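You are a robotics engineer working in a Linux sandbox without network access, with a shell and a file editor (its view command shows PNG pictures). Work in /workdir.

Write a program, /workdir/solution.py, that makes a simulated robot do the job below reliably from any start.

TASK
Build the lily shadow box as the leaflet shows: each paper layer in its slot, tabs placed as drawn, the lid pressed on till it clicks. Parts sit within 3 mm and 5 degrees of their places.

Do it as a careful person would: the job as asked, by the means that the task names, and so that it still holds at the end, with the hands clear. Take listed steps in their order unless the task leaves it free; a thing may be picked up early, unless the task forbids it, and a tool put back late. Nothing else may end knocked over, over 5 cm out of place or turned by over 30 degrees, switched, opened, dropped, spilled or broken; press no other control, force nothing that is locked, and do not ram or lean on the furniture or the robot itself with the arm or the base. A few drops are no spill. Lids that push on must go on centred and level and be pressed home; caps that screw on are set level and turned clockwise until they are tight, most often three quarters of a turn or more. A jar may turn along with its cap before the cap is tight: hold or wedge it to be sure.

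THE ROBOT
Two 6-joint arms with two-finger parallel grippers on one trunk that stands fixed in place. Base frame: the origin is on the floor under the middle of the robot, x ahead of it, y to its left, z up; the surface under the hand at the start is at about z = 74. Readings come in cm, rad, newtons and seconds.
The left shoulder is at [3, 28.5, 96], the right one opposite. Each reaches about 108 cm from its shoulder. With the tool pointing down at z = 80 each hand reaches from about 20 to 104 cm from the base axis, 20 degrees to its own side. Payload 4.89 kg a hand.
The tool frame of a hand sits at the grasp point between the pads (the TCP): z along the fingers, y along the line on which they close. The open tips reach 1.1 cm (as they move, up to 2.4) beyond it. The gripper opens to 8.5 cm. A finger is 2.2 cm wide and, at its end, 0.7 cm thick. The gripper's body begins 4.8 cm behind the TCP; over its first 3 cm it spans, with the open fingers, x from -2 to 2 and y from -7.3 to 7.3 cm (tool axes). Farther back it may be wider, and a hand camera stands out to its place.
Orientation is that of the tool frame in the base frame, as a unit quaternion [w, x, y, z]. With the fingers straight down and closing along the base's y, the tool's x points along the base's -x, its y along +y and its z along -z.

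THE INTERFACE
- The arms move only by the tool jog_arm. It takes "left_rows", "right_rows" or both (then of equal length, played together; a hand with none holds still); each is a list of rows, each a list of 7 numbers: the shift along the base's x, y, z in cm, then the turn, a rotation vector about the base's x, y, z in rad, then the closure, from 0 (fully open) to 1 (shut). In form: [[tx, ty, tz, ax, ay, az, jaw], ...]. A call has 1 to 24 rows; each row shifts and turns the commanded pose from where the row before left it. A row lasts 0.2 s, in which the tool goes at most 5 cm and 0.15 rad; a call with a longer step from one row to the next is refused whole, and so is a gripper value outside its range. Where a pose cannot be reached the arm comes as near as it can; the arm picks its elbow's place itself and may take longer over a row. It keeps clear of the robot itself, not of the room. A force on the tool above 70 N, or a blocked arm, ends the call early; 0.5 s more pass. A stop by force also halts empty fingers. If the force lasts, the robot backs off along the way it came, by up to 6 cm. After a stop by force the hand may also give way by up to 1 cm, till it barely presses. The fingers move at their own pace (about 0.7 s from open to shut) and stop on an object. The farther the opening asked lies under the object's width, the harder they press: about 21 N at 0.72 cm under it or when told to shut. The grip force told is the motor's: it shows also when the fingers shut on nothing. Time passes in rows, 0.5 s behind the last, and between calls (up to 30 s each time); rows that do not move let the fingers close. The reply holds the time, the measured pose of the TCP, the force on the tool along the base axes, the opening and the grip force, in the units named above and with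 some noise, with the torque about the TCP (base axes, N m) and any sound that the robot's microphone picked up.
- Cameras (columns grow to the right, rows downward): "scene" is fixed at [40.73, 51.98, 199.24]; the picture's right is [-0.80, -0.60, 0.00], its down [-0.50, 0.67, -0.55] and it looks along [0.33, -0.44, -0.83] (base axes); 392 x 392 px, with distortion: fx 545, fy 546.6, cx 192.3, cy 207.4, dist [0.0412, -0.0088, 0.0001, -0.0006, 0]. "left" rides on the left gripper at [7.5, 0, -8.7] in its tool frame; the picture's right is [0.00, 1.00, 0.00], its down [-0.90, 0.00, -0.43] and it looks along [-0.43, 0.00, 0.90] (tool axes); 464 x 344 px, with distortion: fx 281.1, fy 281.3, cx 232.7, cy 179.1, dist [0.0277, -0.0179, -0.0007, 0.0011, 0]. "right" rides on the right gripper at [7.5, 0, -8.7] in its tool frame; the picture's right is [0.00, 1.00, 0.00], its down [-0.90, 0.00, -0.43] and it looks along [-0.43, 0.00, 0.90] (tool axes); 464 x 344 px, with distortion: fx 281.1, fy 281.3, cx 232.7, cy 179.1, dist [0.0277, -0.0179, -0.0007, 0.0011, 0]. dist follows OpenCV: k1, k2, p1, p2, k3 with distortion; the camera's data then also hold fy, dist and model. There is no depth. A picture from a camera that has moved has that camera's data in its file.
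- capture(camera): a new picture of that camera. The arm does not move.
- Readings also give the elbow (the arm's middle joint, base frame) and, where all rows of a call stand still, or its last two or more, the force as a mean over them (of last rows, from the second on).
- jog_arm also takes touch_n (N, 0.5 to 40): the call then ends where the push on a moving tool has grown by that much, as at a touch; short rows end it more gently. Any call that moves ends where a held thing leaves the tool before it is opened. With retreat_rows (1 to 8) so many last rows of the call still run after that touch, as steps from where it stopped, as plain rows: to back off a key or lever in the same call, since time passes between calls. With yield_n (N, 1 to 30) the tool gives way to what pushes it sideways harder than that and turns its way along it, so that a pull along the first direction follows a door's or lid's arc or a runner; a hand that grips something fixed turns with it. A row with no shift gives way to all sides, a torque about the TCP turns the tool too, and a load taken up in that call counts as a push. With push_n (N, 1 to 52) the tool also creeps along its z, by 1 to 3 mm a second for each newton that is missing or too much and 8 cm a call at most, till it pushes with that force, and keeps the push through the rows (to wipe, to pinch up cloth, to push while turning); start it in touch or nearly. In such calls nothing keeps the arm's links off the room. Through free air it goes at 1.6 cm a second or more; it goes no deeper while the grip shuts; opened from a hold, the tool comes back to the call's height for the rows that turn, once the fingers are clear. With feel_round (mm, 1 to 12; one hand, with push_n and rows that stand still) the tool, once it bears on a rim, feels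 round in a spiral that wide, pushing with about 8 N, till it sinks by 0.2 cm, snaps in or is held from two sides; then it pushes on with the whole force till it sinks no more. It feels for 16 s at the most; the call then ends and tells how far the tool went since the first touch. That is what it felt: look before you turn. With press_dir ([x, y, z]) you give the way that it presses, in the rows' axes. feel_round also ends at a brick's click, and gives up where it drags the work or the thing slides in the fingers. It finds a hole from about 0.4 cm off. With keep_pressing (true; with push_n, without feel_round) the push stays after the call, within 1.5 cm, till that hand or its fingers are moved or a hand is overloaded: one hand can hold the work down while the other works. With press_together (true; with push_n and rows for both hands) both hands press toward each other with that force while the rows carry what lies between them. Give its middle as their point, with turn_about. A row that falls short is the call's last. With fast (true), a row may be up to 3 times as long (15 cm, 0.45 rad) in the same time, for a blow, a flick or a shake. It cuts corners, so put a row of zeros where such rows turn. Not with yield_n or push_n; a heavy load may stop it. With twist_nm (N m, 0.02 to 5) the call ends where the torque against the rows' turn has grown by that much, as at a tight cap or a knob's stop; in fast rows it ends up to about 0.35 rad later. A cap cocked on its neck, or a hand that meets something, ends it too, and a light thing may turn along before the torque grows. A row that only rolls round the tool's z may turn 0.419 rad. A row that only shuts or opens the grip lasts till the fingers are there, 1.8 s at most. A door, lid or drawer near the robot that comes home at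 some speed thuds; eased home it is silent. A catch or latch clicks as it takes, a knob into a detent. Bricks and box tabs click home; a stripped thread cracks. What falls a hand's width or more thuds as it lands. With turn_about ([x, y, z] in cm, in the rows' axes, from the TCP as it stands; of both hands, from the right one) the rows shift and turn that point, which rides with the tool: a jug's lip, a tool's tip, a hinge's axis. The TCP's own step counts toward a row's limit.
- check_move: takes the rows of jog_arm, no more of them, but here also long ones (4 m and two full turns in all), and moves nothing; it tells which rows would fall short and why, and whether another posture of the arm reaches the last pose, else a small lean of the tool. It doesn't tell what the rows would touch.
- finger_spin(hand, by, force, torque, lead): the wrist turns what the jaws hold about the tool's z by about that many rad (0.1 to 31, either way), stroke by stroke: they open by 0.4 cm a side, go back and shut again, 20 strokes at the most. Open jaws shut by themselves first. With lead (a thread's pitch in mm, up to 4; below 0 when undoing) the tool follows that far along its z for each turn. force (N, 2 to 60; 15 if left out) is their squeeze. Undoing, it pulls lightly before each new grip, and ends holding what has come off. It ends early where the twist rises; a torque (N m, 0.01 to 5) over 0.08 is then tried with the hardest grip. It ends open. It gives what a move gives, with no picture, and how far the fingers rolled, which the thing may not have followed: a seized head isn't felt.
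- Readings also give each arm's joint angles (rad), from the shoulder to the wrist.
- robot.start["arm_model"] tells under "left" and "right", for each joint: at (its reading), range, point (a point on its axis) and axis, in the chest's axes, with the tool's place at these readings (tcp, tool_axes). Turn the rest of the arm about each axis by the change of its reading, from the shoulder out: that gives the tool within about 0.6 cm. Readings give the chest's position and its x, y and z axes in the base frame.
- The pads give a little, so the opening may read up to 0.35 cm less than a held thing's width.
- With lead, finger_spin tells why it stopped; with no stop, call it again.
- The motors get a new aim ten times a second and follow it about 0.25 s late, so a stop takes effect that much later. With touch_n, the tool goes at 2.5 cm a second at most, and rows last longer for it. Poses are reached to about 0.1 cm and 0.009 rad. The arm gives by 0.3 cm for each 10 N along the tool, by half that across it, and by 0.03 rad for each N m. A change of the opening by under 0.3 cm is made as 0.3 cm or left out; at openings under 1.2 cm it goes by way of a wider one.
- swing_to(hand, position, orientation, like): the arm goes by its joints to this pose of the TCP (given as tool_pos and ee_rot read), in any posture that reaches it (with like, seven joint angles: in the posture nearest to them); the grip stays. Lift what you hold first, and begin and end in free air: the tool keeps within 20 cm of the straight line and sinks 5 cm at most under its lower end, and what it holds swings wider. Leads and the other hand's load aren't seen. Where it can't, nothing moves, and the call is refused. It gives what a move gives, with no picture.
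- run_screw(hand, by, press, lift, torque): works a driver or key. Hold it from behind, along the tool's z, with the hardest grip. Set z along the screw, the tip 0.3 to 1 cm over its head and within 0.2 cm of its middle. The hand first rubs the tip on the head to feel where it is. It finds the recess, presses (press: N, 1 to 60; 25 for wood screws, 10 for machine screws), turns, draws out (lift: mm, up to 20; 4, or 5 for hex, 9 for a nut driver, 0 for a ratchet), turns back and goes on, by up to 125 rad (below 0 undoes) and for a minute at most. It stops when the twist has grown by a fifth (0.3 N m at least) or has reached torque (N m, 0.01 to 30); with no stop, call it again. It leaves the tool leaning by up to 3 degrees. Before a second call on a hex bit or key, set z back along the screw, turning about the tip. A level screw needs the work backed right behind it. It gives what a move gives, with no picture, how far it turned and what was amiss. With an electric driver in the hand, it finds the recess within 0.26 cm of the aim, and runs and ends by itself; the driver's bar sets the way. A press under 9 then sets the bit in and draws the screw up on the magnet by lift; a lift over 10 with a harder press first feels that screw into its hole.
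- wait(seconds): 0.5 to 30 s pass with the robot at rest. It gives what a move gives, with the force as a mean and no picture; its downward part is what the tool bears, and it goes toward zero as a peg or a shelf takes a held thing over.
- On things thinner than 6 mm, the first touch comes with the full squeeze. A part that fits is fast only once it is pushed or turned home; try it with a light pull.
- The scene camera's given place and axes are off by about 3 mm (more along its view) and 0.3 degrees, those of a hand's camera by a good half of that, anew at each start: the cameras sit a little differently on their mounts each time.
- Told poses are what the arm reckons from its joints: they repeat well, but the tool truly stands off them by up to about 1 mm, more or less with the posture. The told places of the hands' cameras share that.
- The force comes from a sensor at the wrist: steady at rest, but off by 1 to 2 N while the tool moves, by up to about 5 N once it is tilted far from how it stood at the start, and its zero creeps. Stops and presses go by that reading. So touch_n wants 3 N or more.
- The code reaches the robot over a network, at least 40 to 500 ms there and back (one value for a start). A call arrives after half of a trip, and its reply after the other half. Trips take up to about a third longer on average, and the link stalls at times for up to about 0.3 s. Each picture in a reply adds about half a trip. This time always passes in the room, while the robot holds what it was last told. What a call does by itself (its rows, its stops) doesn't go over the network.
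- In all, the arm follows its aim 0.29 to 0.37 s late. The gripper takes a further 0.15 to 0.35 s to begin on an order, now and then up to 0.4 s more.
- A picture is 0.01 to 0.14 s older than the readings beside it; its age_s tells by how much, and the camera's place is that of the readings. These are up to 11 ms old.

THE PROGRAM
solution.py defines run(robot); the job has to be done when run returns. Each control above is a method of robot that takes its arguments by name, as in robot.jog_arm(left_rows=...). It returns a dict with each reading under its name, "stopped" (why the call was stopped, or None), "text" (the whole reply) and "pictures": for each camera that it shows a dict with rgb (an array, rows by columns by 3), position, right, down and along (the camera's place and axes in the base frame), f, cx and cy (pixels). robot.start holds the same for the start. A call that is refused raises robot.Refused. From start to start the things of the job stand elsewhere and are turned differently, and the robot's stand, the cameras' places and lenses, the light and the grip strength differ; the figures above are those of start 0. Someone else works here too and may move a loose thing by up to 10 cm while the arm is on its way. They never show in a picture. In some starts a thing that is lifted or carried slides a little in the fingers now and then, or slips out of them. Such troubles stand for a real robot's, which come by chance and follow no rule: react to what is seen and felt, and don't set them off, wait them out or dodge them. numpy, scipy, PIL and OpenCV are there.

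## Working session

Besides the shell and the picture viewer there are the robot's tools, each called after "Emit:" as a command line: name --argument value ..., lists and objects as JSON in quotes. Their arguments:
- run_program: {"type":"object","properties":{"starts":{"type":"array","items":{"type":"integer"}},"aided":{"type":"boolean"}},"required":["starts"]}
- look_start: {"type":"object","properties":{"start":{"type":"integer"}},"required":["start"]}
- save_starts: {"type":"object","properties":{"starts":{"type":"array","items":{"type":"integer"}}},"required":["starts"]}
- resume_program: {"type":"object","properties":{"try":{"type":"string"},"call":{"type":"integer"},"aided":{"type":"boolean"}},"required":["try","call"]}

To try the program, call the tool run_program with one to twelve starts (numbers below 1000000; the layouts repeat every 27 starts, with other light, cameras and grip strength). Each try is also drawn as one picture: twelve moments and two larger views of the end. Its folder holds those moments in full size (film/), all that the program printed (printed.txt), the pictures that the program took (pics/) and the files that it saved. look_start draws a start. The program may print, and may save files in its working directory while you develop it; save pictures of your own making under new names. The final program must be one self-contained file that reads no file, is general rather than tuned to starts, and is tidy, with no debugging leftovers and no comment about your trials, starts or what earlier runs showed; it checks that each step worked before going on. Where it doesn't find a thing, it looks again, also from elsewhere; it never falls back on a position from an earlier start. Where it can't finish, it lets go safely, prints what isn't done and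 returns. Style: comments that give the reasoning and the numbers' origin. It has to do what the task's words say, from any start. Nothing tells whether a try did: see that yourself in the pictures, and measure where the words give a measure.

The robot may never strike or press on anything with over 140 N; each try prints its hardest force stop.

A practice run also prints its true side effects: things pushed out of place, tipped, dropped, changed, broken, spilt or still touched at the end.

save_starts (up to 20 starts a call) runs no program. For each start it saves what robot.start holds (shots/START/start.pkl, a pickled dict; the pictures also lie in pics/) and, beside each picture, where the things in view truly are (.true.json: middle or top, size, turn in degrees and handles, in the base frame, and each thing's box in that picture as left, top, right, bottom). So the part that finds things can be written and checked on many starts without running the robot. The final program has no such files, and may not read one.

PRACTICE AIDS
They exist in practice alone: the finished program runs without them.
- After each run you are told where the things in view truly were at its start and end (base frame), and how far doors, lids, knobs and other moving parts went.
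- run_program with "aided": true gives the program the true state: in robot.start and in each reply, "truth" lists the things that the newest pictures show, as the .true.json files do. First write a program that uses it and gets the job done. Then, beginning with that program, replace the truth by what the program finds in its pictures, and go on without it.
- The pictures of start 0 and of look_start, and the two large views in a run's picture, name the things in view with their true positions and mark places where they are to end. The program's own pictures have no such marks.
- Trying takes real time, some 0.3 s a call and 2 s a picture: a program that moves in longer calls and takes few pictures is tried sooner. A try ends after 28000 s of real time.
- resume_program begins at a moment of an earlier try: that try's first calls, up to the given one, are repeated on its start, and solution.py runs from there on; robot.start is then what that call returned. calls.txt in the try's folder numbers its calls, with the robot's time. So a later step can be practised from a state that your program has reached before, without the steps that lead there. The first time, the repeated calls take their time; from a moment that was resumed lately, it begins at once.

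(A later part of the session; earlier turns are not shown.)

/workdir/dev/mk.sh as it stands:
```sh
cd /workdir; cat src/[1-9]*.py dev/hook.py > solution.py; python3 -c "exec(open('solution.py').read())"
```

```bash
cd /workdir; cat src/40_arm.py src/45_grips.py
```

```text
# ----------------------------------------------------------------------------------------------
# The arms. Link lengths are those of robot.start["arm_model"]; the two arms mirror each other.
# ----------------------------------------------------------------------------------------------
SIDE = {"left": 1.0, "right": -1.0}
ARM_BASE, UPPER_ARM, FOREARM, WRIST_ASIDE, WRIST_LINK, TOOL_LENGTH = (6.0, 42.0, 96.0), 42.5, 39.2, 13.4, 10.0, 24.2
WRIST_RADIUS = 6.5
ROLL_LIMIT = 2.95       # the last joint ends at 3.05
FULL_OPEN = 8.5
CAMERA = frame((7.5, 0, -8.7), Y, (-0.43, 0, 0.90))     # a hand's camera in its tool frame
CLEAR_Z = 96.0          # an empty hand at this height passes 5 cm over the tabs

Posture = namedtuple("Posture", "spare roll joints")


class Trouble(Exception):
    """Something that keeps the job from going on."""


class Lost(Exception):
    """A thing has left the fingers, or it is no longer known how it lies in them."""


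def posture(hand, T):
    """For tool poses, elbow up: the reach to spare (cm, below 0 if out of reach), the last joint's
    angle, and where the three joints of the wrist are."""
    side, z = SIDE[hand], T[..., :3, 2]
    wrist = T[..., :3, 3] - TOOL_LENGTH * z
    wx, wy, wz = np.moveaxis(wrist - np.multiply(ARM_BASE, (1, side, 1)), -1, 0)
    out = np.sqrt(np.maximum(wx ** 2 + wy ** 2 - WRIST_ASIDE ** 2, 1e-6))
    heading = np.arctan2(wy, wx) + side * np.arctan2(WRIST_ASIDE, out)
    c, s = np.cos(heading), np.sin(heading)
    # The wrist's link is square to the tool and lies in the arm's plane.
    pitch = np.arctan2(z[..., 0] * c + z[..., 1] * s, -z[..., 2])
    link = np.stack([np.cos(pitch) * c, np.cos(pitch) * s, np.sin(pitch)], -1)
    span = np.hypot(out - WRIST_LINK * np.cos(pitch), wz - WRIST_LINK * np.sin(pitch))
    roll = -side * np.arctan2((link * T[..., :3, 1]).sum(-1), -(link * T[..., :3, 0]).sum(-1))
    inner = wrist - WRIST_LINK * link
    joints = np.stack([wrist, inner, inner + side * WRIST_ASIDE * np.stack([-s, c, 0 * c], -1)], -2)
    return Posture(UPPER_ARM + FOREARM - span, roll, joints)


def spare_reach(hand, T):
    """The reach to spare at tool poses; -99 where the wrist can't roll that far."""
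    spare, roll, _ = posture(hand, np.asarray(T))
    return np.where(np.abs(roll) < ROLL_LIMIT, spare, -99)


def raised(hand, T, height=0):
    """The pose at that height at least, drawn toward the shoulder as far as the reach needs."""
    T = shifted(T, max(height - T[2, 3], 0) * Z)
    inward = unit([*(np.multiply(ARM_BASE, (1, SIDE[hand], 1)) - T[:3, 3])[:2], 0])
    for _ in range(80):
        if posture(hand, T).spare < 0.3:
            T = shifted(T, 0.5 * inward)
    return T


def line(hand, start, goal, shift, turn):
    """Poses along a straight line, eased at both ends. The last joint is run from its angle at the
    start to that at the goal, so the wrist never tries to roll through its stop."""
    side, rolls = SIDE[hand], [posture(hand, T).roll for T in (start, goal)]
    bare = [T @ pose(turn=side * roll * Z) for T, roll in zip((start, goal), rolls)]
    way, swing = step(*bare)
    angle = np.linalg.norm(swing) + abs(rolls[1] - rolls[0])
    count = int(1.25 * max(np.linalg.norm(way) / shift, angle / turn)) + 1
    poses = []
    for t in np.linspace(0, 1, count + 1)[1:]:
        t = 0.5 * t + 0.5 * t * t * (3 - 2 * t)
        T = pose(turn=t * swing) @ bare[0] @ pose(turn=-side * (rolls[0] + t * (rolls[1] - rolls[0])) * Z)
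        T[:3, 3] = start[:3, 3] + t * way
        poses.append(T)
    return poses


def backed(T, by):
    """The tool's pose drawn back along its fingers."""
    return T @ pose((0, 0, -by))


def lean(T):
    """Angle between a tool and straight down."""
    return np.arccos(np.clip(-T[..., 2, 2], -1, 1))


def looking(eye, target):
    """Tool pose that puts the hand's camera at eye, looking at target, with the fingers above it."""
    return frame(eye, Y, np.subtract(target, eye)) @ inverse(CAMERA)


class Arm:
    def __init__(self, rig, name):
        self.rig, self.name, self.side = rig, name, SIDE[name]
        self.camera, self.closure = Camera(), 0.0
        self.load = self.grip = None        # the part that it carries, and how it holds that

    @property
    def T(self):
        w, x, y, z = self.rig.reply[self.name + "_ee_rot"]
        return pose(self.rig.reply[self.name + "_tool_pos"], Rotation.from_quat([x, y, z, w]).as_rotvec())

    @property
    def width(self):
        return self.rig.reply[self.name + "_grip_width"]

    @property
    def force(self):
        return np.array(self.rig.reply[self.name + "_contact_force"])

    @property
    def other(self):
        return next(arm for arm in self.rig.arms.values() if arm is not self)

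    @property
    def load_pose(self):
        return self.T @ inverse(self.grip.T)

    def look(self, goal=None, height=CLEAR_Z):
        """A picture from where the hand is, or from the goal."""
        if goal is not None:
            self.travel(raised(self.name, goal), height)
        picture = self.rig.robot.capture(camera=self.name)["pictures"][self.name]
        return View(picture, self.camera, [(arm.T, arm.width) for arm in self.rig.arms.values()])

    def jog(self, rows, **options):
        """Play rows of shift and turn; returns why they were stopped, or None."""
        rows = [[*map(float, row), self.closure] for row in rows]
        for first in range(0, len(rows), 24):
            stopped = self.rig.call("jog_arm", **{self.name + "_rows": rows[first:first + 24]}, **options)["stopped"]
            if stopped and "left the tool" in stopped and (self.load or self.other.load):
                raise Lost
            if stopped:
                return stopped
        return None

    def follow(self, poses, **options):
        """Go through the poses, one a row, and come to rest. Returns why the arm was stopped, or None."""
        poses = [self.T, *poses, poses[-1]]
        return self.jog([np.concatenate(step(a, b)) for a, b in zip(poses, poses[1:])], **options)

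    def move(self, *goals, shift=4.5, turn=0.14, **options):
        """Go in straight lines through the goals, by at most `shift` cm and `turn` rad a row."""
        poses = [self.T]
        for goal in goals:
            poses += line(self.name, poses[-1], goal, shift, turn)
        return self.follow(poses[1:], **options)

    def travel(self, goal, height=CLEAR_Z, **options):
        """Up to the height, across, and down to the goal. Returns why the arm was stopped, or None."""
        over = [raised(self.name, T, height) for T in (self.T, goal) if T[2, 3] < height - 0.2]
        return self.move(*over, goal, **options)

    def park(self):
        """Out of the other arm's way and the cameras' view. A load stays over the table."""
        goal = frame((72 if self.load else 52, 42 * self.side, 110), -X, -Z)
        if gap(self.T, goal)[0] > 1:
            self.travel(goal, 107 if self.load else CLEAR_Z)

    def set_opening(self, width):
        closure = float(np.clip(1 - width / FULL_OPEN, 0, 1))
        if closure != self.closure:
            self.closure = closure
            self.jog(np.zeros((1, 6)))
            self.jog(np.zeros((2, 6)))

    def grasp(self, part, grip):
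        """Feel the way to the grip and shut on the part; if that fails, back off again."""
        back, opening, goal = self.T, FULL_OPEN * (1 - self.closure), part.T @ grip.T
        for _ in range(2):      # the force sensor's noise can pass for a touch
            if gap(self.T, goal)[0] > 0.15:
                self.move(backed(goal, -0.1), shift=1, touch_n=6)
        if gap(self.T, goal)[0] < 0.4:
            self.set_opening(0)
            if abs(self.width - grip.thickness) < 0.15 + 0.05 * grip.thickness:
                return True
            self.set_opening(opening)
        self.move(back, shift=2)
        return False

    @property
    def dropped(self):
        return self.load is not None and self.width < 0.4 * self.grip.thickness

    def release(self, play=1.6, back=5):
        """Open by so much, and draw the fingers off what they held."""
        self.load = self.grip = None
        self.set_opening(self.width + play)
        self.move(raised(self.name, backed(self.T, back)), shift=2)


class Rig:
    """The robot with its latest readings."""

    def __init__(self, robot):
        self.robot, self.reply = robot, robot.start
        self.arms = {name: Arm(self, name) for name in SIDE}

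    def call(self, control, **arguments):
        self.reply = getattr(self.robot, control)(**arguments)
        return self.reply


# ----------------------------------------------------------------------------------------------
# Ways to hold things. A grip is the tool's pose in the frame of the thing, the thickness between
# the pads, its drawback as a cost, and whether the part can be built in with it.
# ----------------------------------------------------------------------------------------------
Grip = namedtuple("Grip", "T thickness drawback working", defaults=[False])
PAD_HALF = 1.1
PLAY = 1.8              # the fingers come to a grip this much wider than its thickness
STEEPEST = 1.0          # a tool that leans more brings the wrist down among the things on the table
RIM_RISE = BOX_HEIGHT - BOX_FLOOR       # a layer this far above home has its foot level with the rim


def edge_grips(point, along, inward, depth, thickness, drawback, tilts=(0,), working=False):
    """Grips over an edge. The tool comes in along `inward`, leaning to both sides along the edge by
    the tilts, till a corner of its pads is `depth` past the point. The camera is on either side."""
    grips = []
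    for tilt, sign in itertools.product(sorted({*tilts, *np.negative(tilts)}), (1, -1)):
        z = inward * np.cos(tilt) + along * np.sin(tilt)
        tip = point + (depth - PAD_HALF * abs(np.sin(tilt))) * inward
        T = frame(tip - tip_reach(thickness) * z, sign * along, z)
        grips.append(Grip(T, thickness, drawback + 3 * abs(tilt), working))
    return grips


def tab_grips(name, depth=1.3, drawback=0, tilts=(0,)):
    """By the tab's faces, the tips 0.5 cm over the frame, 0.3 cm aside to clear the tab that went in
    before. First comes the one with the camera on the tab's side, which sees down the layer's edge."""
    along = np.sign(TABS[name]) * X
    grips = edge_grips((TABS[name] - 0.3) * X, along, -Y, depth, LAYER_THICK, drawback, tilts, working=True)
    return [grip._replace(drawback=grip.drawback + (grip.T[:3, 0] @ along < 0)) for grip in grips]


def layer_grips(name):
    """By the tab; else by the faces round the rim or, as it lies flat, across the tab or a bar of the
    frame. That may be with the tips past the layer, on the table, or just over the thin picture."""
    grips = tab_grips(name, tilts=(0, 0.25)) + tab_grips(name, 0.8, 2)
    middle, half = (LAYER_HEIGHT + TAB_HEIGHT) / 2 * Y, (LAYER_HALF, (LAYER_HEIGHT - TAB_HEIGHT) / 2)
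    bars = [(np.array([TABS[name], -0.4, 0]), Y, 2 * TAB_HALF)]
    for a, b, n in sides(half, 0):
        for spot in np.linspace(a, b, 9)[1:-1] - middle:
            grips += edge_grips(spot, unit(b - a), -n, 1.6, LAYER_THICK, 2, (0, 0.45, 0.9))
            bars.append((spot - n * BAR / 2, unit(b - a), BAR))
    for (spot, along, width), face in itertools.product(bars, (Z, -Z)):
        for depth, drawback, tilts in ((0.9, 2.5, (0, 0.3, 0.6)), (0.37, 3, (0, 0.25)), (0.13, 12, (0,))):
            grips += edge_grips(spot + face * LAYER_THICK / 2, along, -face, depth, width, drawback, tilts)
    return grips


def lid_grips():
    """By the handle from above; else by the handle in other ways, by a wall, or across the body."""
    top, (length, width) = HANDLE_TOP * Z, HANDLE_HALF
    grips = edge_grips(top, X, -Z, 1.9, 2 * width, 0, working=True) + edge_grips(top, X, -Z, 1.9, 2 * width, 2, (0.4, 0.8))
    for side in (Y, -Y):
        grips += edge_grips(top - 0.7 * Z + width * side, Z, -side, 1.6, 2 * length, 3, (0, 0.4))
    for a, b, n in sides(LID_HALF, 0):
        for spot in np.linspace(a, b, 7)[2:-2]:
            grips += edge_grips(spot - n * LID_WALL / 2, unit(b - a), Z, 1.7, LID_WALL, 2, (0, 0.45, 0.9))
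            grips += edge_grips(spot + LID_HEIGHT / 2 * Z, unit(b - a), -n, 1.7, LID_HEIGHT, 3, (0, 0.45))
    return grips


def box_grips():
    """On a long wall, across its band. Off the middle the box hangs askew, and a leaning tool, which
    adds reach, is nearer to other things."""
    thick = BAND_HALF[1] - BOX_INNER[1]
    return [grip._replace(drawback=abs(x) + 3 * grip.drawback) for x in (0, 3, -3) for sign in (1, -1)
            for grip in edge_grips(np.array([x, sign * (BOX_INNER[1] + thick / 2), np.mean(BAND_Z)]),
                                   X, -Z, 2.0, thick, 0, (0, 0.3, 0.6))]


def rack_grips():
    """On the ends of the rails, from the side so that the hand clears the layers."""
    return [grip._replace(drawback=abs(place - 1.5)) for place in range(4) for x in (6, -6)
            for grip in edge_grips(np.array([x, in_rack(place)[1, 3], RAIL_TOP]), X, -Z, 1.15, 2 * RAIL_HALF[1], 0, [0.9])
            if grip.T[0, 2] * x < 0 < grip.T[2, 0]]


class Part(Body):
    """A layer or the lid, with its poses in the finished box and the grips that its shape leaves room for."""

    def __init__(self, name, shape, T, homes, grips):
        super().__init__(shape, T, ON_TABLE)
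        self.name, self.homes = name, homes
        self.grips = [grip for grip in grips if distance(reaching(grip), grip.T, shape.points) > 0]


def reaching(grip):
    """The space that a gripper sweeps as it comes to a grip and shuts, in its tool frame there."""
    solids = gripper_solids(grip.thickness + PLAY)
    solids[0, 0, 1], solids[1, 1, 1] = grip.thickness / 2 + 0.1, -grip.thickness / 2 - 0.1
    solids[:, 0, 2] -= 6
    return solids


def distances(solids, T, points):
    """How far the points are from cuboids given in the frame T, below 0 inside; those beyond 3 cm are left out."""
    low, high = np.moveaxis(np.asarray(solids, np.float32), 1, 0)
    points = apply(inverse(T), points).astype(np.float32)
    points = points[((points > low.min(axis=0) - 3) & (points < high.max(axis=0) + 3)).all(axis=1)]
    return np.max([np.maximum(low[:, k, None] - points[:, k], points[:, k] - high[:, k, None]) for k in range(3)], axis=0).min(axis=0)


def distance(solids, T, points):
    return distances(solids, T, points).min(initial=3)


def clearance(solids, T, points):
    """Least distance from cuboids given in the frame T to the points and to the table."""
    return min(distance(solids, T, points), (np.asarray(solids) * T[2, :3]).min(axis=1).sum(axis=1).min() + T[2, 3] - TABLE_Z)


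def arm_clearance(hand, solids, T, points):
    """The same for a gripper with its wrist."""
    joints = posture(hand, T).joints
    wrist = min(np.linalg.norm(points - joints[:, None], axis=2).min(), joints[:, 2].min() - TABLE_Z)
    return min(clearance(solids, T, points), wrist - WRIST_RADIUS)


@functools.cache
def gripper_skin(width):
    return skin(gripper_solids(width), 1.0)


def can_follow(first, second):
    """Whether a second hand can take its grip on a part while the first has one. Both must come
    from above, so they can't face each other."""
    return (first.T[:3, 2] @ second.T[:3, 2] > np.cos(2.1) and gap(first.T, second.T)[0] > 5
            and distance(reaching(second), second.T, apply(first.T, gripper_skin(first.thickness + PLAY))) > 1.5)


def detour(part, hand, grip, works):
    """The cost of the hand-overs, none, one or more, that lead from a grip to one that works."""
    if works(hand, grip):
        return 0
    other = next(name for name in SIDE if name != hand)
    return 3 if any(works(other, g) and can_follow(grip, g) for g in part.grips) else 7


def plan_pick(part, hands, works, points, failed):
    """The hand and grip to pick up a part as it lies, keeping off the points and, if it can be, away
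    from the tool poses that failed. works(hand, grip) tells whether no hand-over has to follow."""
    options = []
    poses = part.T @ np.array([grip.T for grip in part.grips])
    for hand in hands:
        spares = np.min([spare_reach(hand, T) for T in (poses, backed(poses, 6), shifted(poses, 3 * Z))], axis=0)
        for grip, T, spare in zip(part.grips, poses, spares):
            if spare > 0.5 and lean(T) < STEEPEST:
                again = sum(gap(T, old)[0] < 2.5 and gap(T, old)[1] < 0.4 for old in failed)
                cost = grip.drawback + 2 * lean(T) + 0.4 * max(6 - spare, 0) - 0.02 * SIDE[hand] * T[1, 3] + 5 * again
                options.append((cost, hand, grip, T))
    least, choice = np.inf, None
    for cost, hand, grip, T in sorted(options, key=lambda option: option[0]):
        solids = reaching(grip)
        if cost < least and clearance(solids, T, points) > -0.25:
            # The tips may just touch what the part lies on; all the rest needs room, also on its way down.
            solids[:2, 1, 2] -= 0.6
            room = min(arm_clearance(hand, solids, U, points)
                       for U in [T, *(raised(hand, shifted(backed(T, 6), rise * Z)) for rise in (2, 5, 9, 14))])
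            cost += 5 * max(1.2 - room, 0) + detour(part, hand, grip, works)
            if room > 0.1 and cost < least:
                least, choice = cost, (hand, grip)
    return choice


def plan_lift(hand, part, grip, points):
    """The first shift with a part that was just gripped, chosen so that it and the rise after it
    rub least on the points: out of a slot, or from under something."""
    start = part.T @ grip.T
    ways = [Z, *part.T[:3, :3].T, *-part.T[:3, :3].T, -start[:3, 2]]
    ways += [unit([np.cos(a), np.sin(a), rise]) for a in np.arange(8) * np.pi / 4 for rise in (0.3, 1)]
    top = start[2, 3] + max(points[:, 2].max() - part.points[:, 2].min(), 6)
    solids = gripper_solids(grip.thickness)
    points = points[np.linalg.norm(points[:, :2] - part.middle[:2], axis=1) < 22]
    options = []
    for way, length in itertools.product([way for way in ways if way[2] > 0.2], (2.5, 5)):
        first = shifted(start, length * way)
        if spare_reach(hand, first) > 0.3:
            rub, poses = 0, [start, first, raised(hand, first, top)]
            for a, b, stride in zip(poses, poses[1:], (0.35, 0.8)):
                for T in np.linspace(a, b, int(gap(a, b)[0] / stride) + 2)[1:]:
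                    near = [distances(part.shape.pieces, T @ inverse(grip.T), points), distances(solids, T, points)]
                    rub += stride * np.clip(0.25 - np.concatenate(near), 0, 0.5).sum()
            options.append((rub * (1.5 - 0.5 * way[2]) + 0.2 * length * (1.1 - way[2]), first))
    return min(options, key=lambda option: option[0])[1]


def plan_hand_over(giver, works, points, table):
    """Where to hold out the giver's load, and the other hand's grip on it. The two tools form a V
    over the back of the work place, with each wrist on its own side."""
    part, held, taker = giver.load, giver.grip, giver.other
    turns = np.tile(np.eye(4), (3000, 1, 1))
    turns[:, :3, :3] = Rotation.from_quat(np.random.default_rng(0).normal(size=(len(turns), 4))).as_matrix()
    places = np.concatenate([shifted(turns @ pose(-part.shape.middle), (x, 0, 101)) for x in table[0] + np.array([13, 20])])

    def cost(arm, poses):
        spare, roll, joints = posture(arm.name, poses)
        able = (spare > 2) & (np.abs(roll) < 2.7) & (lean(poses) < 1.15) & (arm.side * joints[:, 0, 1] > 12)
        return np.where(able, 2 * lean(poses) ** 2 + 0.3 * np.maximum(6 - spare, 0) - 0.1 * poses[:, 0, 3], np.inf)

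    costs = cost(giver, places @ held.T)
    places, costs = places[np.isfinite(costs)], costs[np.isfinite(costs)]
    grips = [g for g in part.grips if (g.working or g.drawback < 4 and g.thickness < BAR) and can_follow(held, g)]
    options = []
    for grip in grips:
        total = costs + np.maximum(*(cost(taker, backed(places @ grip.T, by)) for by in (0, 12)))
        total += grip.drawback + 2 * detour(part, taker.name, grip, works)
        options += [(total[k], places[k], grip) for k in np.argsort(total)[:5] if np.isfinite(total[k])]
    for _, T, grip in sorted(options, key=lambda option: option[0]):
        if all(arm_clearance(arm.name, reaching(g), T @ g.T, points) > 2 for arm, g in ((giver, held), (taker, grip))):
            return T, grip
    raise Lost
```

```bash
cd /workdir; cat src/50_plan.py; sed -n 1,260p src/60_job.py
```

```text
# ----------------------------------------------------------------------------------------------
# Room on the table. A place is (x, y, yaw).
# ----------------------------------------------------------------------------------------------
def on_table(places):
    x, y, yaw = np.moveaxis(np.asarray(places, float), -1, 0)
    c, s, o = np.cos(yaw), np.sin(yaw), np.zeros_like(yaw)
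    return np.moveaxis(np.array([[c, -s, o, x], [s, c, o, y], [o, o, o + 1, o + TABLE_Z], [o, o, o, o + 1]]),
                       (0, 1), (-2, -1))


def place_of(T):
    return np.array([T[0, 3], T[1, 3], yaw_of(T)])


def extent(half, yaw):
    """Half the length and width of a rectangle that is turned by yaw."""
    c, s = np.abs(np.cos(yaw)), np.abs(np.sin(yaw))
    return half[0] * c + half[1] * s, half[0] * s + half[1] * c


def apart(places, half, other, other_half):
    """Gap between rectangles, along the axis that parts them best; below 0 where they overlap."""
    dx, dy, turn = np.moveaxis(places - other, -1, 0)
    gaps = []
    for yaw, own, far in ((places[..., 2], half, other_half), (other[2], other_half, half)):
        offsets = dx * np.cos(yaw) + dy * np.sin(yaw), dy * np.cos(yaw) - dx * np.sin(yaw)
        gaps += [np.abs(d) - a - b for d, a, b in zip(offsets, own, extent(far, turn))]
    return np.max(gaps, axis=0)


def room(places, half, obstacles, table):
    """Least gap of a footprint to the obstacles ([(place, half)]) and to the table's front and side edges."""
    (front, right, left), (hx, hy) = table, extent(half, places[..., 2])
    edges = [places[..., 0] - hx - front, places[..., 1] - hy - right, left - places[..., 1] - hy]
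    return np.min(edges + [apart(places, half, *obstacle) for obstacle in obstacles], axis=0)


def leg(a, b, count):
    """Places from a (left out) to b."""
    return a[..., None, :] + (b - a)[..., None, :] * np.linspace(0, 1, count + 1)[1:, None]


def fine_path(*places):
    """Places through the given ones, no more than 0.8 cm and 0.05 rad apart."""
    legs = [leg(a, b, int(max(np.hypot(*(b - a)[:2]) / 0.8, abs(b - a)[2] / 0.05)) + 1)
            for a, b in zip(places, places[1:])]
    return np.concatenate([[places[0]], *legs])


def out_of_rack(name, T, slant):
    """The tool's way with the layer at T out of the rack, in the rack's frame. The reach shrinks with
    height, so past the rail the way may slant to the front, by half the gap between the layers at most."""
    grip = T @ tab_grips(name)[0].T
    return [grip, shifted(grip, (0, 0, 2.2)), shifted(grip, (0, -slant * RACK_PITCH / 2, LAYER_HEIGHT + 1.5))]


def plan_slide(hands, grips, path, points):
    """The hand and grip that can follow the path farthest, and for how many of its places."""
    options = []
    for hand, grip in itertools.product(hands, grips):
        poses = on_table(path) @ grip.T
        spare, roll, _ = posture(hand, poses)
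        able = (spare > 0.7) & (np.abs(np.unwrap(roll)) < ROLL_LIMIT)
        count = np.append(able, False).argmin()
        if count > 1 and spare_reach(hand, backed(poses[0], 6)) > 0 and grip.T[2, 0] > -0.01:   # camera on top
            options.append((-count, grip.drawback - min(spare[:count].min(), 4), hand, grip))
    for count, _, hand, grip in sorted(options, key=lambda option: option[:2]):
        poses, solids = on_table(path[:-count]) @ grip.T, reaching(grip)[2:]
        if min(arm_clearance(hand, solids, T, points) for T in [*poses[::4], poses[-1]]) > 0.6:
            return hand, grip, -count
    raise Trouble("no hand can get hold of the box or a rack")


def plan_drag(start, reach, obstacles, table):
    """The shortest straight way for a rack to a place where reach(places) is ample."""
    goals = start + all_of(np.arange(-20, 0.1, 1), np.arange(-10, 10.1, 1), (-0.2, 0, 0.2))
    gaps = room(leg(start, goals, 8), RACK_HALF, obstacles, table)
    able = (reach(goals) > 2) & (gaps.min(axis=1) > min(1, room(start, RACK_HALF, obstacles, table) - 0.1))
    cost = np.linalg.norm((goals - start) * (1, 1, 30), axis=1) + 2 * np.maximum(2.5 - gaps, 0).mean(axis=1)
    if not able.any():
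        raise Trouble("there is no room to pull the rack within reach")
    return fine_path(start, goals[able][cost[able].argmin()])


def plan_box(start, reach, obstacles, table):
    """A way for the box to a place where reach(places) is ample. That is as far from the table's edge
    as may be, and square to the robot: there the layers' tight fit across the box rests on joints
    that stand still while they go in."""
    skews = np.radians([-30, -15, 0, 15, 30])
    goals = all_of(table[0] + np.arange(7, 26), np.arange(-26, 27, 2), [*(skews - np.pi / 2), *(skews + np.pi / 2)])
    goals[:, 2] = start[2] + wrap(goals[:, 2] - start[2])
    spare, gaps = reach(goals), room(goals, BAND_HALF, obstacles, table)
    worth = (np.minimum(spare, 3) + np.minimum(gaps, 4) + 0.2 * goals[:, 0] - 5 * np.abs(np.cos(goals[:, 2]))
             - np.linalg.norm((goals - start) * (0.05, 0.05, 0.5), axis=1))
    worth[(spare < 2) | (gaps < 1.5)] = -np.inf
    # The leaflet stands behind, so the box never swings farther back than it stood.
    back = max(start[0] + extent(BAND_HALF, start[2])[0] + 0.2, WORK_DEPTH)
    least = min(0.8, room(start, BAND_HALF, obstacles, table) - 0.1)
    for goal in goals[np.argsort(-worth)[:min(np.isfinite(worth).sum(), 40)]]:
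        vias = all_of(np.linspace(start[0], goal[0], 5), (start[1] + goal[1]) / 2 + np.arange(-14, 15, 2),
                          np.linspace(start[2], goal[2], 5))
        paths = np.concatenate([leg(start, vias, 12), leg(vias, goal, 12)], axis=1)
        gaps = room(paths, BAND_HALF, obstacles, table)
        able = (gaps > least).all(axis=1) & (paths[..., 0] + extent(BAND_HALF, paths[..., 2])[0] < back).all(axis=1)
        length = sum(np.linalg.norm((vias - end) * (1, 1, 8), axis=1) for end in (start, goal))
        cost = 0.1 * length + (np.maximum(3 - gaps, 0) ** 2).mean(axis=1)
        if able.any():
            return fine_path(start, vias[able][cost[able].argmin()], goal)
    raise Trouble("there is no way for the box to a place that both hands reach")


def plan_set_down(hand, grip, start, half, standing, zones, table):
    """A free place for a part that the hand holds, away from the zones and the table's edges, and
    if it can be with nothing standing in the way there."""
    goals = all_of(table[0] + np.arange(6, 29, 2), np.arange(-54, 55, 2), np.radians(np.arange(0, 360, 30)))
    goals[:, 2] = start[2] + wrap(goals[:, 2] - start[2])
    gaps = room(goals, half, standing + zones, table)
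    spare = spare_reach(hand, on_table(goals) @ shifted(grip, 3 * Z))
    blocked = room(leg(start, goals, 10), half, standing, (0, -99, 99)).min(axis=1) < 1.5
    cost = np.linalg.norm((goals - start) * (1, 1, 3), axis=1) + 20 * blocked
    cost += 10 * np.maximum(5 - gaps, 0) + 5 * np.maximum(4 - spare, 0) + 1e3 * ((gaps < 1.5) | (spare < 0.5))
    return goals[cost.argmin()]


# ----------------------------------------------------------------------------------------------
# The job.
# ----------------------------------------------------------------------------------------------
SEATS = [pose(BAND_Z[1] * Z, turn * Z) for turn in (0, np.pi)]      # the lid on the box, either way round


class Rack(Body):
    def __init__(self, T):
        super().__init__(rack_shape(range(4)), T, ON_TABLE)
        self.layers = {}                # name: the layer's pose in the rack's frame
        self.pulled = np.zeros(3)       # how far the robot has moved it

    @property
    def hand(self):
        return "left" if self.T[1, 3] > 0 else "right"

    def contents(self):
        return [Body(LAYERS[name], self.T @ T, IN_RACK) for name, T in self.layers.items()]

    def reach(self, places, names, slant=1):
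        """The reach to spare in lifting these layers out, with the rack at the places."""
        ways = np.array([T for name in names for T in out_of_rack(name, self.layers[name], slant)])
        return spare_reach(self.hand, on_table(places)[..., None, :, :] @ ways).min(axis=-1)


class Job:
    def __init__(self, robot):
        self.rig = Rig(robot)
        self.arms = self.rig.arms
        self.box = self.lid = self.table = None
        self.layer = None               # the one that is out of its rack and not yet home
        self.racks, self.built, self.closed = [], [], False

    # ---- what stands where -------------------------------------------------------------------

    def free_arms(self):
        return {name: arm for name, arm in self.arms.items() if not arm.load}

    def bodies(self, but=None):
        """All that is on the table, without one thing and what it holds."""
        held = [arm.load for arm in self.arms.values()]
        bodies = [part for part in (self.lid, self.layer) if part and part is not but and part not in held]
        if but is not self.box:
            bodies += [self.box, *self.layers_in_box()]
        return bodies + [body for rack in self.racks if rack is not but for body in (rack, *rack.contents())]

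    def points(self, but=None):
        return np.concatenate([body.points for body in self.bodies(but)])

    def layers_in_box(self):
        return [Body(LAYERS[name], self.box.T @ in_box(name)) for name in self.built]

    def footprints(self, *things):
        return [(place_of(thing.T), RACK_HALF if thing in self.racks else BAND_HALF) for thing in things]

    def overview(self, higher=0):
        """Pictures of the whole table, two by each free hand."""
        views = []
        for arm in self.free_arms().values():
            arm.other.park()
            arm.set_opening(FULL_OPEN)
            for eye, target in (((58, 30, 120), (79, 28, TABLE_Z)), ((62, 8, 118), (86, 6, TABLE_Z))):
                eye = np.add(eye, (higher, -higher, higher))
                views.append(arm.look(looking(eye * (1, arm.side, 1), np.multiply(target, (1, arm.side, 1)))))
            arm.park()
        return views

    def look_round(self, point):
        """Four close pictures of a point, by the nearer free hand."""
        arm = max(self.free_arms().values(), key=lambda arm: arm.side * point[1])
        arm.other.park()
        eyes = point + [(-17, 0, 24), (-2, 17 * arm.side, 25), (9, 0, 28), (-2, -17 * arm.side, 25)]
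        return [arm.look(looking(eye, point), max(CLEAR_Z, point[2] + 16)) for eye in eyes]

    def survey(self):
        """Find everything, from further viewpoints if need be."""
        for arm in self.arms.values():
            arm.camera.mount = Guess(np.eye(4), MOUNT)
        views = []
        for higher in (0, 6, -5):
            views += self.overview(higher)
            if self.find_all(views):
                self.table = table_edges(views)
                log('table',self.table)
                for arm in self.arms.values():
                    arm.camera.mount = Guess(arm.camera.mount.T)
                return
        raise Trouble("the box, the lid and two racks with eight layers are not all to be seen")

    def find_all(self, views):
        area = pose((80, 0, TABLE_Z)), (22, 54), np.radians(np.arange(-180, 0, 5))
        self.box = Body(box_shape(), search(box_shape(), views, *area)[0][1], ON_TABLE)
        self.lid = Part("lid", lid_shape(), search(lid_shape(), views, *area)[0][1], SEATS, lid_grips())
        self.racks = [Rack(T) for _, T in search(rack_shape(range(4)), views, *area, count=2, apart=14)]
        # Share the colours out among the places in the racks. The layers of a rack all face one way.
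        slots = list(itertools.product(self.racks, range(4)))
        facings = np.eye(4), pose(turn=np.pi * Y)
        scores = np.array([[[search(LAYERS[name], views, rack.T @ in_rack(place) @ facing, (0.5, 0.5), [0])[0][0]
                             for facing in facings] for name in TABS] for rack, place in slots])
        colours = linear_sum_assignment(-scores.max(axis=2))[1]
        scores = scores[range(8), colours].reshape(2, 4, 2)
        for (rack, place), colour in zip(slots, colours):
            facing = facings[scores[self.racks.index(rack)].sum(axis=0).argmax()]
            rack.layers[list(TABS)[colour]] = in_rack(place) @ facing
        layers = [layer for rack in self.racks for layer in rack.contents()]
        fit(views, [self.box, self.lid, *self.racks], layers)
        self.face_window(views)
        return scores.max(axis=2).min() > 0.05 and all(b.support > FOUND for b in (self.box, self.lid, *self.racks))

    def face_window(self, views):
        """The box looks alike from both ends, but for the window."""
        vote = window_in_front(views, self.box, self.bodies(but=self.box))
        log('window vote',vote)
        if vote < 0:
            self.box.place(self.box.T @ pose(turn=np.pi * Z), ON_TABLE)

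    def find_again(self, thing, views):
        """Fit a thing where it last stood, else look for it as far off as someone may have put it."""
        last = on_table(place_of(thing.T))
        if thing in self.racks:
            thing.shape = rack_shape([round(T[1, 3] / RACK_PITCH + 1.5) for T in thing.layers.values()])

        def guesses():
            yield last
            for _, T in search(thing.shape, views, last, (13, 13), np.radians(np.arange(-80, 81, 5)), count=3):
                yield T

        for T in guesses():
            thing.place(T, ON_TABLE)
            held = thing.contents() if thing in self.racks else self.layers_in_box() if thing is self.box else []
            fit(views, [thing], held + self.bodies(but=thing))
            log('  find',self.nm(thing),place_of(thing.T),'moved %.2f'%gap(last,thing.T)[0],'sup %.2f seen %.0f'%(thing.support,thing.seen),self.err(thing))
            if thing.support > FOUND and thing.seen > 100:
                return True
        thing.place(last, ON_TABLE)
        return False

    def locate(self, thing, arm):
        """Look at box or rack from where the hand is, else from above, else from all round.
        Returns whether it stands within 1 cm of where it was thought to."""
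        last = thing.T
        if self.find_again(thing, [arm.look()]):
            return gap(last, thing.T)[0] < 1 and gap(last, thing.T)[1] < 0.1
        above = looking(last[:3, 3] + (-16, 4 * arm.side, 42), last[:3, 3])
        if not (self.find_again(thing, [arm.look(above)]) or self.find_again(thing, self.overview())):
            raise Trouble("the box or a rack is no longer to be seen")
        return False

    def fit_fallen(self, part, views, middle, half):
        """Fit a part that may lie anyhow, also in the box. Returns whether it was found."""
        scenery = self.bodies(but=part)
        solid = np.concatenate([body.points for body in scenery])
        slots = part.homes if part is self.lid else [in_box(name) for name in TABS if name not in self.built]
        options = []
        for score, T in search_space(part.shape, views, middle, half, scenery, [self.box.T @ T for T in slots]):
            body = Body(part.shape, T, ANYHOW, T @ pose(part.shape.middle))
            fit(views, [body], scenery)
            # Nothing lies inside the table or another thing, and nothing hangs in the air.
            overlap = (distances(part.shape.pieces, body.T, solid) < -0.12).sum()
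            possible = overlap < 60 and -0.5 < clearance(part.shape.pieces, body.T, solid) < 0.7
            log('     cand %.2f sup %.2f seen %.0f overlap %d'%(score,body.support,body.seen,overlap),possible,self.off(part,body.T))
            options.append(((score + body.support) * (possible and body.seen > 60 and score > 0.02), body))
        worth, body = max(options, key=lambda option: option[0])
        log('  fallen',part.name,'%.2f sup %.2f'%(worth,body.support),body.middle,self.off(part,body.T))
        if worth > 0 and body.support > FOUND:
            part.place(shifted(body.T, max(TABLE_Z - body.points[:, 2].min(), 0) * Z))
        return worth > 0 and body.support > FOUND

    def find_fallen(self, part):
        """Look for a part near where it last was, then all over the table; first from afar, then closely."""
        area = part.middle[:2], (26, 26)
        part.place(shifted(part.T, (TABLE_Z + 3 - part.middle[2]) * Z))
        views = []
        for higher in (0, 6, -5):
            views += self.overview(higher)
            for thing in (self.box, *self.racks):
                self.find_again(thing, views)
            self.fit_fallen(part, views, *area)
            looked_at = part.middle
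            views += self.look_round(looked_at)
            if self.fit_fallen(part, views, *area) and (np.linalg.norm(part.middle - looked_at) < 8 or higher):
                return
            area = (self.table[0] + 24, 0), (28, 64)
        raise Trouble(f"the {part.name} is nowhere to be seen")

    def confirm(self, part, views):
        """Whether a part is where it is thought to be; its pose is refined by the views."""
        part.place(part.T, NEARLY, part.T @ pose(part.shape.middle))
        fit(views, [part], self.bodies(but=part), reaches=(5, 4, 3, 2, 1.5, 1.5))
        log('  confirm',part.name,'%.2f %.0f'%(part.support,part.seen),part.change,self.off(part,part.T))
        return part.support > FOUND - 0.1

    def sight(self, arm, *others):
        """Fit the arm's load, and other things, in the pictures of both hands, and take the grip as it
        now is. The load may have swung between the pads, so several angles are tried."""
        views, part, fits = [arm.look(), arm.other.look()], arm.load, []
        if arm.dropped:
            raise Lost
        places = [on_table(place_of(thing.T)) for thing in others]
        scenery = [body for body in self.bodies() if body not in others]
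        for swing in (0, 0.12, -0.12, 0.25, -0.25, 0.4, -0.4):
            part.place(arm.T @ pose(turn=swing * Y) @ inverse(arm.grip.T), IN_HAND, arm.T)
            for thing, T in zip(others, places):
                thing.place(T, ON_TABLE)
            fit(views, [part, *others], scenery)
            fits.append((part.support, part.T))
            log('  sight',part.name,swing,'%.2f'%part.support,['%.2f'%t.support for t in others],part.change,self.off(part,part.T))
            if part.support > 0.7:
                break
        support, T = max(fits, key=lambda option: option[0])
        if support < FOUND:
            raise Lost
        part.place(T)
        arm.grip = arm.grip._replace(T=inverse(T) @ arm.T)

    # ---- carrying layers and the lid, and getting them back when they have fallen ------------

    def go(self, arm, goal, margin=1.5):
        """Up, across and down to the goal, at the least height at which hand and load clear all else."""
        if arm.dropped:
            raise Lost
        other, solids = arm.other, gripper_solids(arm.width)
        points = [self.points(), apply(other.T, gripper_skin(round(other.width)))]
        points = np.concatenate(points + ([apply(other.load_pose, other.load.shape.points)] if other.load else []))

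        def clear(T):
            return (arm_clearance(arm.name, solids, T, points) > margin
                    and (not arm.load or clearance(arm.load.shape.solids, T @ inverse(arm.grip.T), points) > margin))

        for height in np.arange(min(arm.T[2, 3], goal[2, 3]) if arm.load else CLEAR_Z, 116, 0.7):
            over = [raised(arm.name, T, height) for T in (arm.T, goal)]
            if all(map(clear, line(arm.name, *over, 1.5, 0.1))):
                break
        else:
            log('  go: no clear height'); over = [raised(arm.name, T, 108) for T in (arm.T, goal)]
        arm.move(*over, goal, shift=3)

    def pick_up(self, part, works):
        """Returns the arm that has got hold of the part, as it lies, and has eased it free."""
        failed = []
        for _ in range(6):
            choice = plan_pick(part, self.free_arms(), works, self.points(but=part), failed)
            if choice:
                arm, grip = self.arms[choice[0]], choice[1]
                log('  pick',part.name,arm.name,'thick',grip.thickness,'drawback %.1f'%grip.drawback,grip.T[:3,3],'lean %.2f'%lean(part.T@grip.T))
                failed.append(part.T @ grip.T)
                arm.other.park()
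                arm.set_opening(grip.thickness + PLAY)
                self.go(arm, backed(part.T @ grip.T, 6))
                if self.confirm(part, [arm.look()]) and arm.grasp(part, grip):
                    arm.load, arm.grip = part, grip
                    free = plan_lift(arm.name, part, grip, self.points())
                    log('  lift',free[:3,3]-arm.T[:3,3],arm.width)
                    arm.move(free, shift=0.8, touch_n=12)
                    if gap(arm.T, free)[0] < 0.5:
                        return arm
                    arm.release()
                log('  PICK FAILED',arm.width)
                arm.move(raised(arm.name, arm.T, CLEAR_Z + 6))
            else: log('  NO GRIP')
```

```bash
cd /workdir; sed -n 261,640p src/60_job.py
```

```text
            self.find_fallen(part)
        raise Trouble(f"the {part.name} can't be picked up")

    def hand_over(self, giver, works):
        part, taker = giver.load, giver.other
        T, grip = plan_hand_over(giver, works, self.points(), self.table)
        log('  hand over',apply(T,part.shape.middle),'lean %.2f %.2f'%(lean(T@giver.grip.T),lean(T@grip.T)),'to',grip.thickness,'%.1f'%grip.drawback,grip.working)
        taker.park()
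        self.go(giver, T @ giver.grip.T)
        taker.set_opening(grip.thickness + PLAY + 0.6)
        self.go(taker, backed(T @ grip.T, 12))
        self.sight(giver)
        taker.move(backed(part.T @ grip.T, 4), shift=2, touch_n=10)
        self.sight(giver)
        if not taker.grasp(part, grip):
            log('  HAND OVER FAILED',taker.width)
            raise Lost
        taker.load, taker.grip = part, grip
        giver.release(back=12)
        giver.park()
        return taker

    def fetch(self, part, rise=None):
        """Get a part that lies anyhow into a working grip; with a rise, into one that reaches so far over
        its home. Returns the arm."""

        def works(hand, grip):
            return grip.working and (rise is None or max(self.reach_over(hand, home @ grip.T, rise) for home in part.homes) > 0.3)

        arm = self.pick_up(part, works)
        for _ in range(4):
            if works(arm.name, arm.grip):
                return arm
            arm = self.hand_over(arm, works)
        raise Lost

    def reach_over(self, hand, T, rise):
        return spare_reach(hand, self.box.T @ shifted(T, rise * Z))

    def set_down(self, arm, zones=()):
        """Put the load on a free part of the table, the tool straight down, and let it go."""
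        part, tool = arm.load, frame((0, 0, 0), X, -Z)
        points = apply(tool @ inverse(arm.grip.T), part.shape.points)
        tool[:3, 3] = -np.array([*(points.min(axis=0) + points.max(axis=0))[:2] / 2, points[:, 2].min()])
        half = LID_HALF if part is self.lid and arm.grip.working else (9, 9)     # anything else will tip over
        standing = self.footprints(self.box, *self.racks, *([] if part is self.lid else [self.lid]))
        start = np.array([*apply(arm.load_pose, part.shape.middle)[:2], yaw_of(arm.T)])
        goal = on_table(plan_set_down(arm.name, tool, start, half, standing, list(zones), self.table)) @ tool
        log('  set down',part.name,goal[:3,3])
        arm.other.park()
        self.go(arm, shifted(goal, 2 * Z))
        for _ in range(2):
            if arm.T[2, 3] > goal[2, 3] + 0.2:
                arm.move(goal, shift=0.5, touch_n=6)
        part.place(arm.load_pose)
        arm.release(play=3, back=8)

    def let_go(self):
        """Empty both hands: what is still held is set down."""
        self.rig.call("wait", seconds=1)
        for arm in self.arms.values():
            if arm.load and not arm.dropped:
                if arm.other.load is None:
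                    arm.other.release(back=10)
                try:
                    self.set_down(arm)
                except Lost:
                    pass
            if arm.load:
                log('LOST',arm.load.name,arm.T[:3,3])
                arm.load.place(arm.load_pose)
                arm.release(play=3, back=3)
        for arm in self.arms.values():
            arm.move(raised(arm.name, arm.T, CLEAR_Z + 10))
            arm.park()

    # ---- making room: the arms reach only the near part of the table from straight above -----

    def slide(self, thing, path, grips, lift):
        """Move box or rack along the path, as far as one grip allows. Returns how far it went."""
        hand, grip, count = plan_slide(self.free_arms(), grips, path, self.points(but=thing))
        arm = self.arms[hand]
        log('slide',self.nm(thing),hand,count,len(path),path[0],path[-1])
        arm.other.park()
        arm.set_opening(grip.thickness + PLAY + 0.4)
        arm.travel(raised(hand, backed(thing.T @ grip.T, 16)))
        arm.move(backed(thing.T @ grip.T, 6), shift=2, touch_n=8)
        in_place = self.locate(thing, arm)
        before = place_of(thing.T)
        if in_place and arm.grasp(thing, grip):
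            poses = [shifted(T, lift * Z) @ grip.T for T in [thing.T, *on_table(path[1:count])]]
            arm.follow(poses, touch_n=20)
            arm.move(shifted(arm.T, (poses[-1][2, 3] - lift - arm.T[2, 3]) * Z), shift=0.3)
            thing.place(arm.T @ inverse(grip.T), ON_TABLE)
            arm.release(play=PLAY + 0.4 + grip.thickness - arm.width, back=6)
            self.locate(thing, arm)
        if arm.T[2, 3] < CLEAR_Z:
            arm.move(raised(hand, backed(arm.T, 10)))
        moved = place_of(thing.T) - before
        return np.array([*moved[:2], wrap(moved[2])])

    def clear_lid(self, zones):
        """Set the lid aside if it lies in one of the zones ([(place, half)]), or anyhow but flat on the table."""
        for _ in range(6):
            flat = self.lid.T[2, 2] > 0.99 and self.lid.T[2, 3] < TABLE_Z + 0.5
            if self.closed or flat and min(apart(place_of(self.lid.T), LID_HALF, *zone) for zone in zones) > 1.4:
                return
            # A rack that is yet to be pulled nearer needs room for that, and for the hand at its side.
            later = [(place_of(rack.T) - (3, 0, 0), np.add(RACK_HALF, (7, 3))) for rack in self.racks
                     if rack.layers and rack.reach(place_of(rack.T), rack.layers) < 1]
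            try:
                arm = self.fetch(self.lid)
                self.set_down(arm, zones + later)
                if self.find_again(self.lid, [arm.look()]):
                    continue
            except Lost:
                self.let_go()
            self.find_fallen(self.lid)
        raise Trouble("the lid can't be got out of the way")

    def box_reach(self, places):
        """The reach to spare with a layer over its slot. Either hand may have to bring any layer, but
        only the usual one has to have the camera on the usual side."""
        over = {name: on_table(places) @ shifted(in_box(name), (RIM_RISE + 2.5) * Z) @ tab_grips(name)[0].T for name in TABS}
        return np.min([posture(hand, T).spare + 1 for hand in SIDE for T in over.values()]
                      + [spare_reach(rack.hand, over[name]) for rack in self.racks for name in rack.layers], axis=0)

    def bring_box(self):
        """Draw the box to where both hands reach it."""
        for _ in range(6):
            start = place_of(self.box.T)
            if self.box_reach(start) > 1.3 and abs(np.cos(start[2])) < 0.6:
                return
            path = plan_box(start, self.box_reach, self.footprints(*self.racks), self.table)
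            if self.lid not in [arm.load for arm in self.arms.values()]:
                self.clear_lid([(place, BAND_HALF) for place in path[::-2]])
            self.slide(self.box, path, box_grips(), lift=0.5)
        raise Trouble("the box can't be brought within reach")

    def pull_rack(self, rack, path):
        self.clear_lid([(place, RACK_HALF) for place in path[::-2]])
        outer = [grip for grip in rack_grips() if (rack.T @ grip.T)[1, 2] * SIDE[rack.hand] < 0]
        rack.pulled += self.slide(rack, path, outer, lift=0)

    def bring_rack(self, rack, name):
        """If the layer is out of reach, pull the rack so near that all in it are within."""
        for _ in range(5):
            start = place_of(rack.T)
            if rack.reach(start, [name]) > 0.7:
                return
            others = self.footprints(self.box, *(other for other in self.racks if other is not rack))
            self.pull_rack(rack, plan_drag(start, lambda places: rack.reach(places, rack.layers), others, self.table))
        raise Trouble("a rack can't be brought within reach")

    def put_rack_back(self, rack):
        for _ in range(4):
            if np.hypot(*rack.pulled[:2]) < 2 and abs(rack.pulled[2]) < 0.2:
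                return
            start = place_of(rack.T)
            self.pull_rack(rack, fine_path(start, start - rack.pulled))
        raise Trouble("a rack is not back in its place")

    # ---- building ----------------------------------------------------------------------------

    def watch_pose(self, arm):
        """From here a hand sees the rim and, between its open fingers, the face of what is held over it."""
        middle = self.box.T[:3, 3] + BOX_HEIGHT * Z
        return looking(middle + (-26, 7 * arm.side, 16), middle + 3 * Z)

    def calibrate(self):
        """Fit the cameras' mounts to the box as seen with the wrists rolled to several angles."""
        views = []
        for arm in self.arms.values():
            arm.other.park()
            arm.set_opening(FULL_OPEN)
            arm.camera.mount = Guess(np.eye(4), MOUNT)
            views += [arm.look(self.box.T @ frame((2 * sign, 0, 26), sign * X, -Z)) for sign in (1, -1)]
            views.append(arm.look(self.watch_pose(arm)))
        found = self.find_again(self.box, views)
        for arm in self.arms.values():
            arm.camera.mount = Guess(arm.camera.mount.T)
        if not found:
            raise Trouble("the box is not where it was put")
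        self.face_window(views)

    def hold_over_box(self, arm, T):
        """Carry the load to T in the box's frame, and sight both. If the box has been moved, follow it."""
        watcher = arm.other
        for _ in range(4):
            watcher.park()
            self.go(arm, raised(arm.name, self.box.T @ T @ arm.grip.T), margin=2)
            watcher.set_opening(FULL_OPEN)
            watcher.travel(self.watch_pose(watcher))
            last = self.box.T
            self.sight(arm, self.box)
            if self.box.support > FOUND and gap(last, self.box.T)[0] < 1:
                return
            self.box.place(last)
            self.locate(self.box, watcher)
            self.bring_box()
        raise Trouble("the box doesn't stay in its place")

    def off_home(self, part, T):
        """How far a part at T is from home, along its own axes, at its worst corners."""
        corners = all_of(*np.transpose(part.shape.solids[0]))
        offs = [apply(inverse(self.box.T @ home) @ T, corners) - corners for home in part.homes]
        return min((off[np.abs(off).argmax(axis=0), range(3)] for off in offs), key=np.linalg.norm)

    def is_home(self, part):
        """Whether both hands' cameras, from where they are, show the part in its place in the box."""
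        views = [arm.look() for arm in self.arms.values()]
        home = min((self.box.T @ home for home in part.homes), key=lambda T: gap(T, part.T)[1])
        self.box.place(on_table(place_of(self.box.T)), ON_TABLE)
        part.place(home, (0.4, 0.4, 0.4, 0.005, 0.005, 0.01))
        fit(views, [self.box, part], self.layers_in_box(), reaches=(6, 4, 3, 2, 1.5, 1.5))
        log('  home?',part.name,'%.2f %.0f box %.2f'%(part.support,part.seen,self.box.support),self.off_home(part,part.T))
        return min(part.support, self.box.support) > FOUND and np.abs(self.off_home(part, part.T)).max() < 0.35

    def take_from_rack(self, rack, name):
        """Returns the arm that has lifted the layer out of its rack, or None if it isn't in its rail."""
        grip = tab_grips(name)[0]
        for _ in range(6):
            self.bring_rack(rack, name)
            arm = self.arms[rack.hand]
            arm.other.park()
            arm.set_opening(grip.thickness + PLAY + 0.4)
            arm.travel(raised(arm.name, backed(rack.T @ rack.layers[name] @ grip.T, 4)))
            if self.locate(rack, arm):
                break
        slant = next((slant for slant in (0, 0.3, 0.6) if rack.reach(place_of(rack.T), [name], slant) > 0.7), 1)
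        way = [rack.T @ T for T in out_of_rack(name, rack.layers[name], slant)]
        self.layer = Part(name + " layer", LAYERS[name], rack.T @ rack.layers.pop(name), [in_box(name)], layer_grips(name))
        if not arm.grasp(self.layer, grip):
            raise Lost
        arm.load, arm.grip = self.layer, grip
        log('took',name,slant,arm.width)
        arm.move(way[1], shift=1)
        arm.move(way[2], shift=3)
        return arm

    def insert_layer(self, arm):
        """Bring the layer's foot over its slot, feel it in, look whether it is in the right one, and
        lower it till it stands."""
        layer, home = arm.load, arm.load.homes[0]

        def over(rise):
            return self.box.T @ shifted(home, rise * Z) @ arm.grip.T

        def off():
            return self.off_home(layer, arm.load_pose)

        self.hold_over_box(arm, shifted(home, (RIM_RISE + 3.9) * Z))
        for _ in range(6):
            arm.move(over(RIM_RISE + 2.5))
            arm.move(over(RIM_RISE + 0.6), shift=1, touch_n=5)
            self.sight(arm, self.box)
            for _ in range(5):
                log('    off',off())
                if abs(off()[0]) < 0.06 and abs(off()[2]) < 0.1:
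                    break
                arm.move(over(RIM_RISE + 0.6))
            arm.move(shifted(arm.T, -2.2 * Z), shift=0.3, touch_n=5)
            log('    entered',off(),arm.force)
            self.sight(arm, self.box)
            if off()[1] < RIM_RISE - 0.8 and abs(off()[2]) < 0.35:
                break
            arm.move(shifted(arm.T, (RIM_RISE + 1 - off()[1]) * Z), shift=1)
        else:
            raise Lost
        arm.other.move(backed(arm.other.T, 11))
        for _ in range(4):
            arm.move(over(-0.15), shift=0.6, touch_n=6)
            log('    down',off(),arm.force)
            if off()[1] < 0.3:
                break
        layer.place(arm.load_pose)
        arm.release(play=0.9, back=8)
        arm.set_opening(FULL_OPEN)

    def build_in(self, name):
        rack = next(rack for rack in self.racks if name in rack.layers)
        for _ in range(7):
            try:
                self.insert_layer(self.fetch(self.layer, RIM_RISE + 2) if self.layer else self.take_from_rack(rack, name))
                if self.is_home(self.layer):
                    break
            except Lost:
                pass
            self.let_go()
            self.find_fallen(self.layer)
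            if np.abs(self.off_home(self.layer, self.layer.T)).max() < 0.35:
                break
        else:
            raise Trouble(f"the {name} layer doesn't go into its slot")
        self.built.append(name)
        self.layer = None

    def press_lid(self, arm):
        """Set the lid on the box, centred and level, and press it home. Returns whether it clicked."""
        seat = max(SEATS, key=lambda T: min(self.reach_over(arm.name, T @ arm.grip.T, 3.5), 2)
                   - 0.1 * abs(posture(arm.name, self.box.T @ T @ arm.grip.T).roll - posture(arm.name, arm.T).roll))

        def over(rise):
            return self.box.T @ shifted(seat, rise * Z) @ arm.grip.T

        def height():
            return arm.T[2, 3] - over(0)[2, 3]

        self.hold_over_box(arm, shifted(seat, 4.7 * Z))
        clicked = False
        for push in (25, 30, 35, 35):       # it snaps at about 15 N
            arm.move(over(3))
            for _ in range(3):
                arm.move(over(1.3), shift=1, touch_n=5)
                self.sight(arm, self.box)
            arm.move(over(1.3))
            for _ in range(3):
                if height() > 0.35:
                    arm.move(over(-0.2), shift=0.3, touch_n=6)
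            log('  lid touch',height(),arm.force)
            if height() < 0.5:              # else it stands on the rim, 0.8 cm up
                arm.jog(np.zeros((10, 6)), push_n=push, press_dir=[0, 0, -1])
                clicked = any(sound in self.rig.reply["text"] for sound in ("snap", "click")) or self.lid_holds(arm)
                log('  lid pressed',height(),arm.force,clicked)
            if clicked:
                self.lid.place(self.box.T @ seat)
                arm.release(play=3, back=8)
                arm.set_opening(FULL_OPEN)
                return True
        raise Lost

    def lid_holds(self, arm):
        """A light pull: a lid that is fast takes the box's 4.5 N along."""
        start = arm.T
        arm.move(shifted(start, 0.9 * Z), shift=0.3)
        arm.jog(np.zeros((3, 6)))
        pull = arm.force[2]
        arm.move(shifted(start, 0.4 * Z), shift=0.3, touch_n=10)
        return pull < -3.5

    def close_lid(self):
        for _ in range(6):
            try:
                self.closed = self.press_lid(self.fetch(self.lid, 3))
                if not self.is_home(self.lid):
                    log('LID NOT SEEN HOME')
                return
            except Lost:
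                self.let_go()
                self.find_fallen(self.lid)
        raise Trouble("the lid doesn't go on")

    def build(self):
        self.survey()
        self.bring_box()
        self.calibrate()
        for name in TABS:
            self.build_in(name)
        self.close_lid()
        for rack in self.racks:
            self.put_rack_back(rack)


def run(robot):
    job = Job(robot)
    try:
        job.build()
    except (Trouble, robot.Refused) as trouble:
        left = [f"{name} layer" for name in TABS if name not in job.built] + ["lid"] * (not job.closed)
        print(f"Not done: {trouble}. Not in place: {', '.join(left) or 'no part'}.")
    job.let_go()
```

```bash
cd /workdir; sh dev/mk.sh; ls runs | tail -20; python3 --version
```

```text
010_start36
010_start37
010_start38
011_start5
012_start5
013_start0
013_start1
013_start11
013_start17
013_start19
013_start2
013_start23
013_start25
013_start3
013_start4
013_start7
013_start9
014_start7
015_start19
016_start7
Python 3.13.15
```

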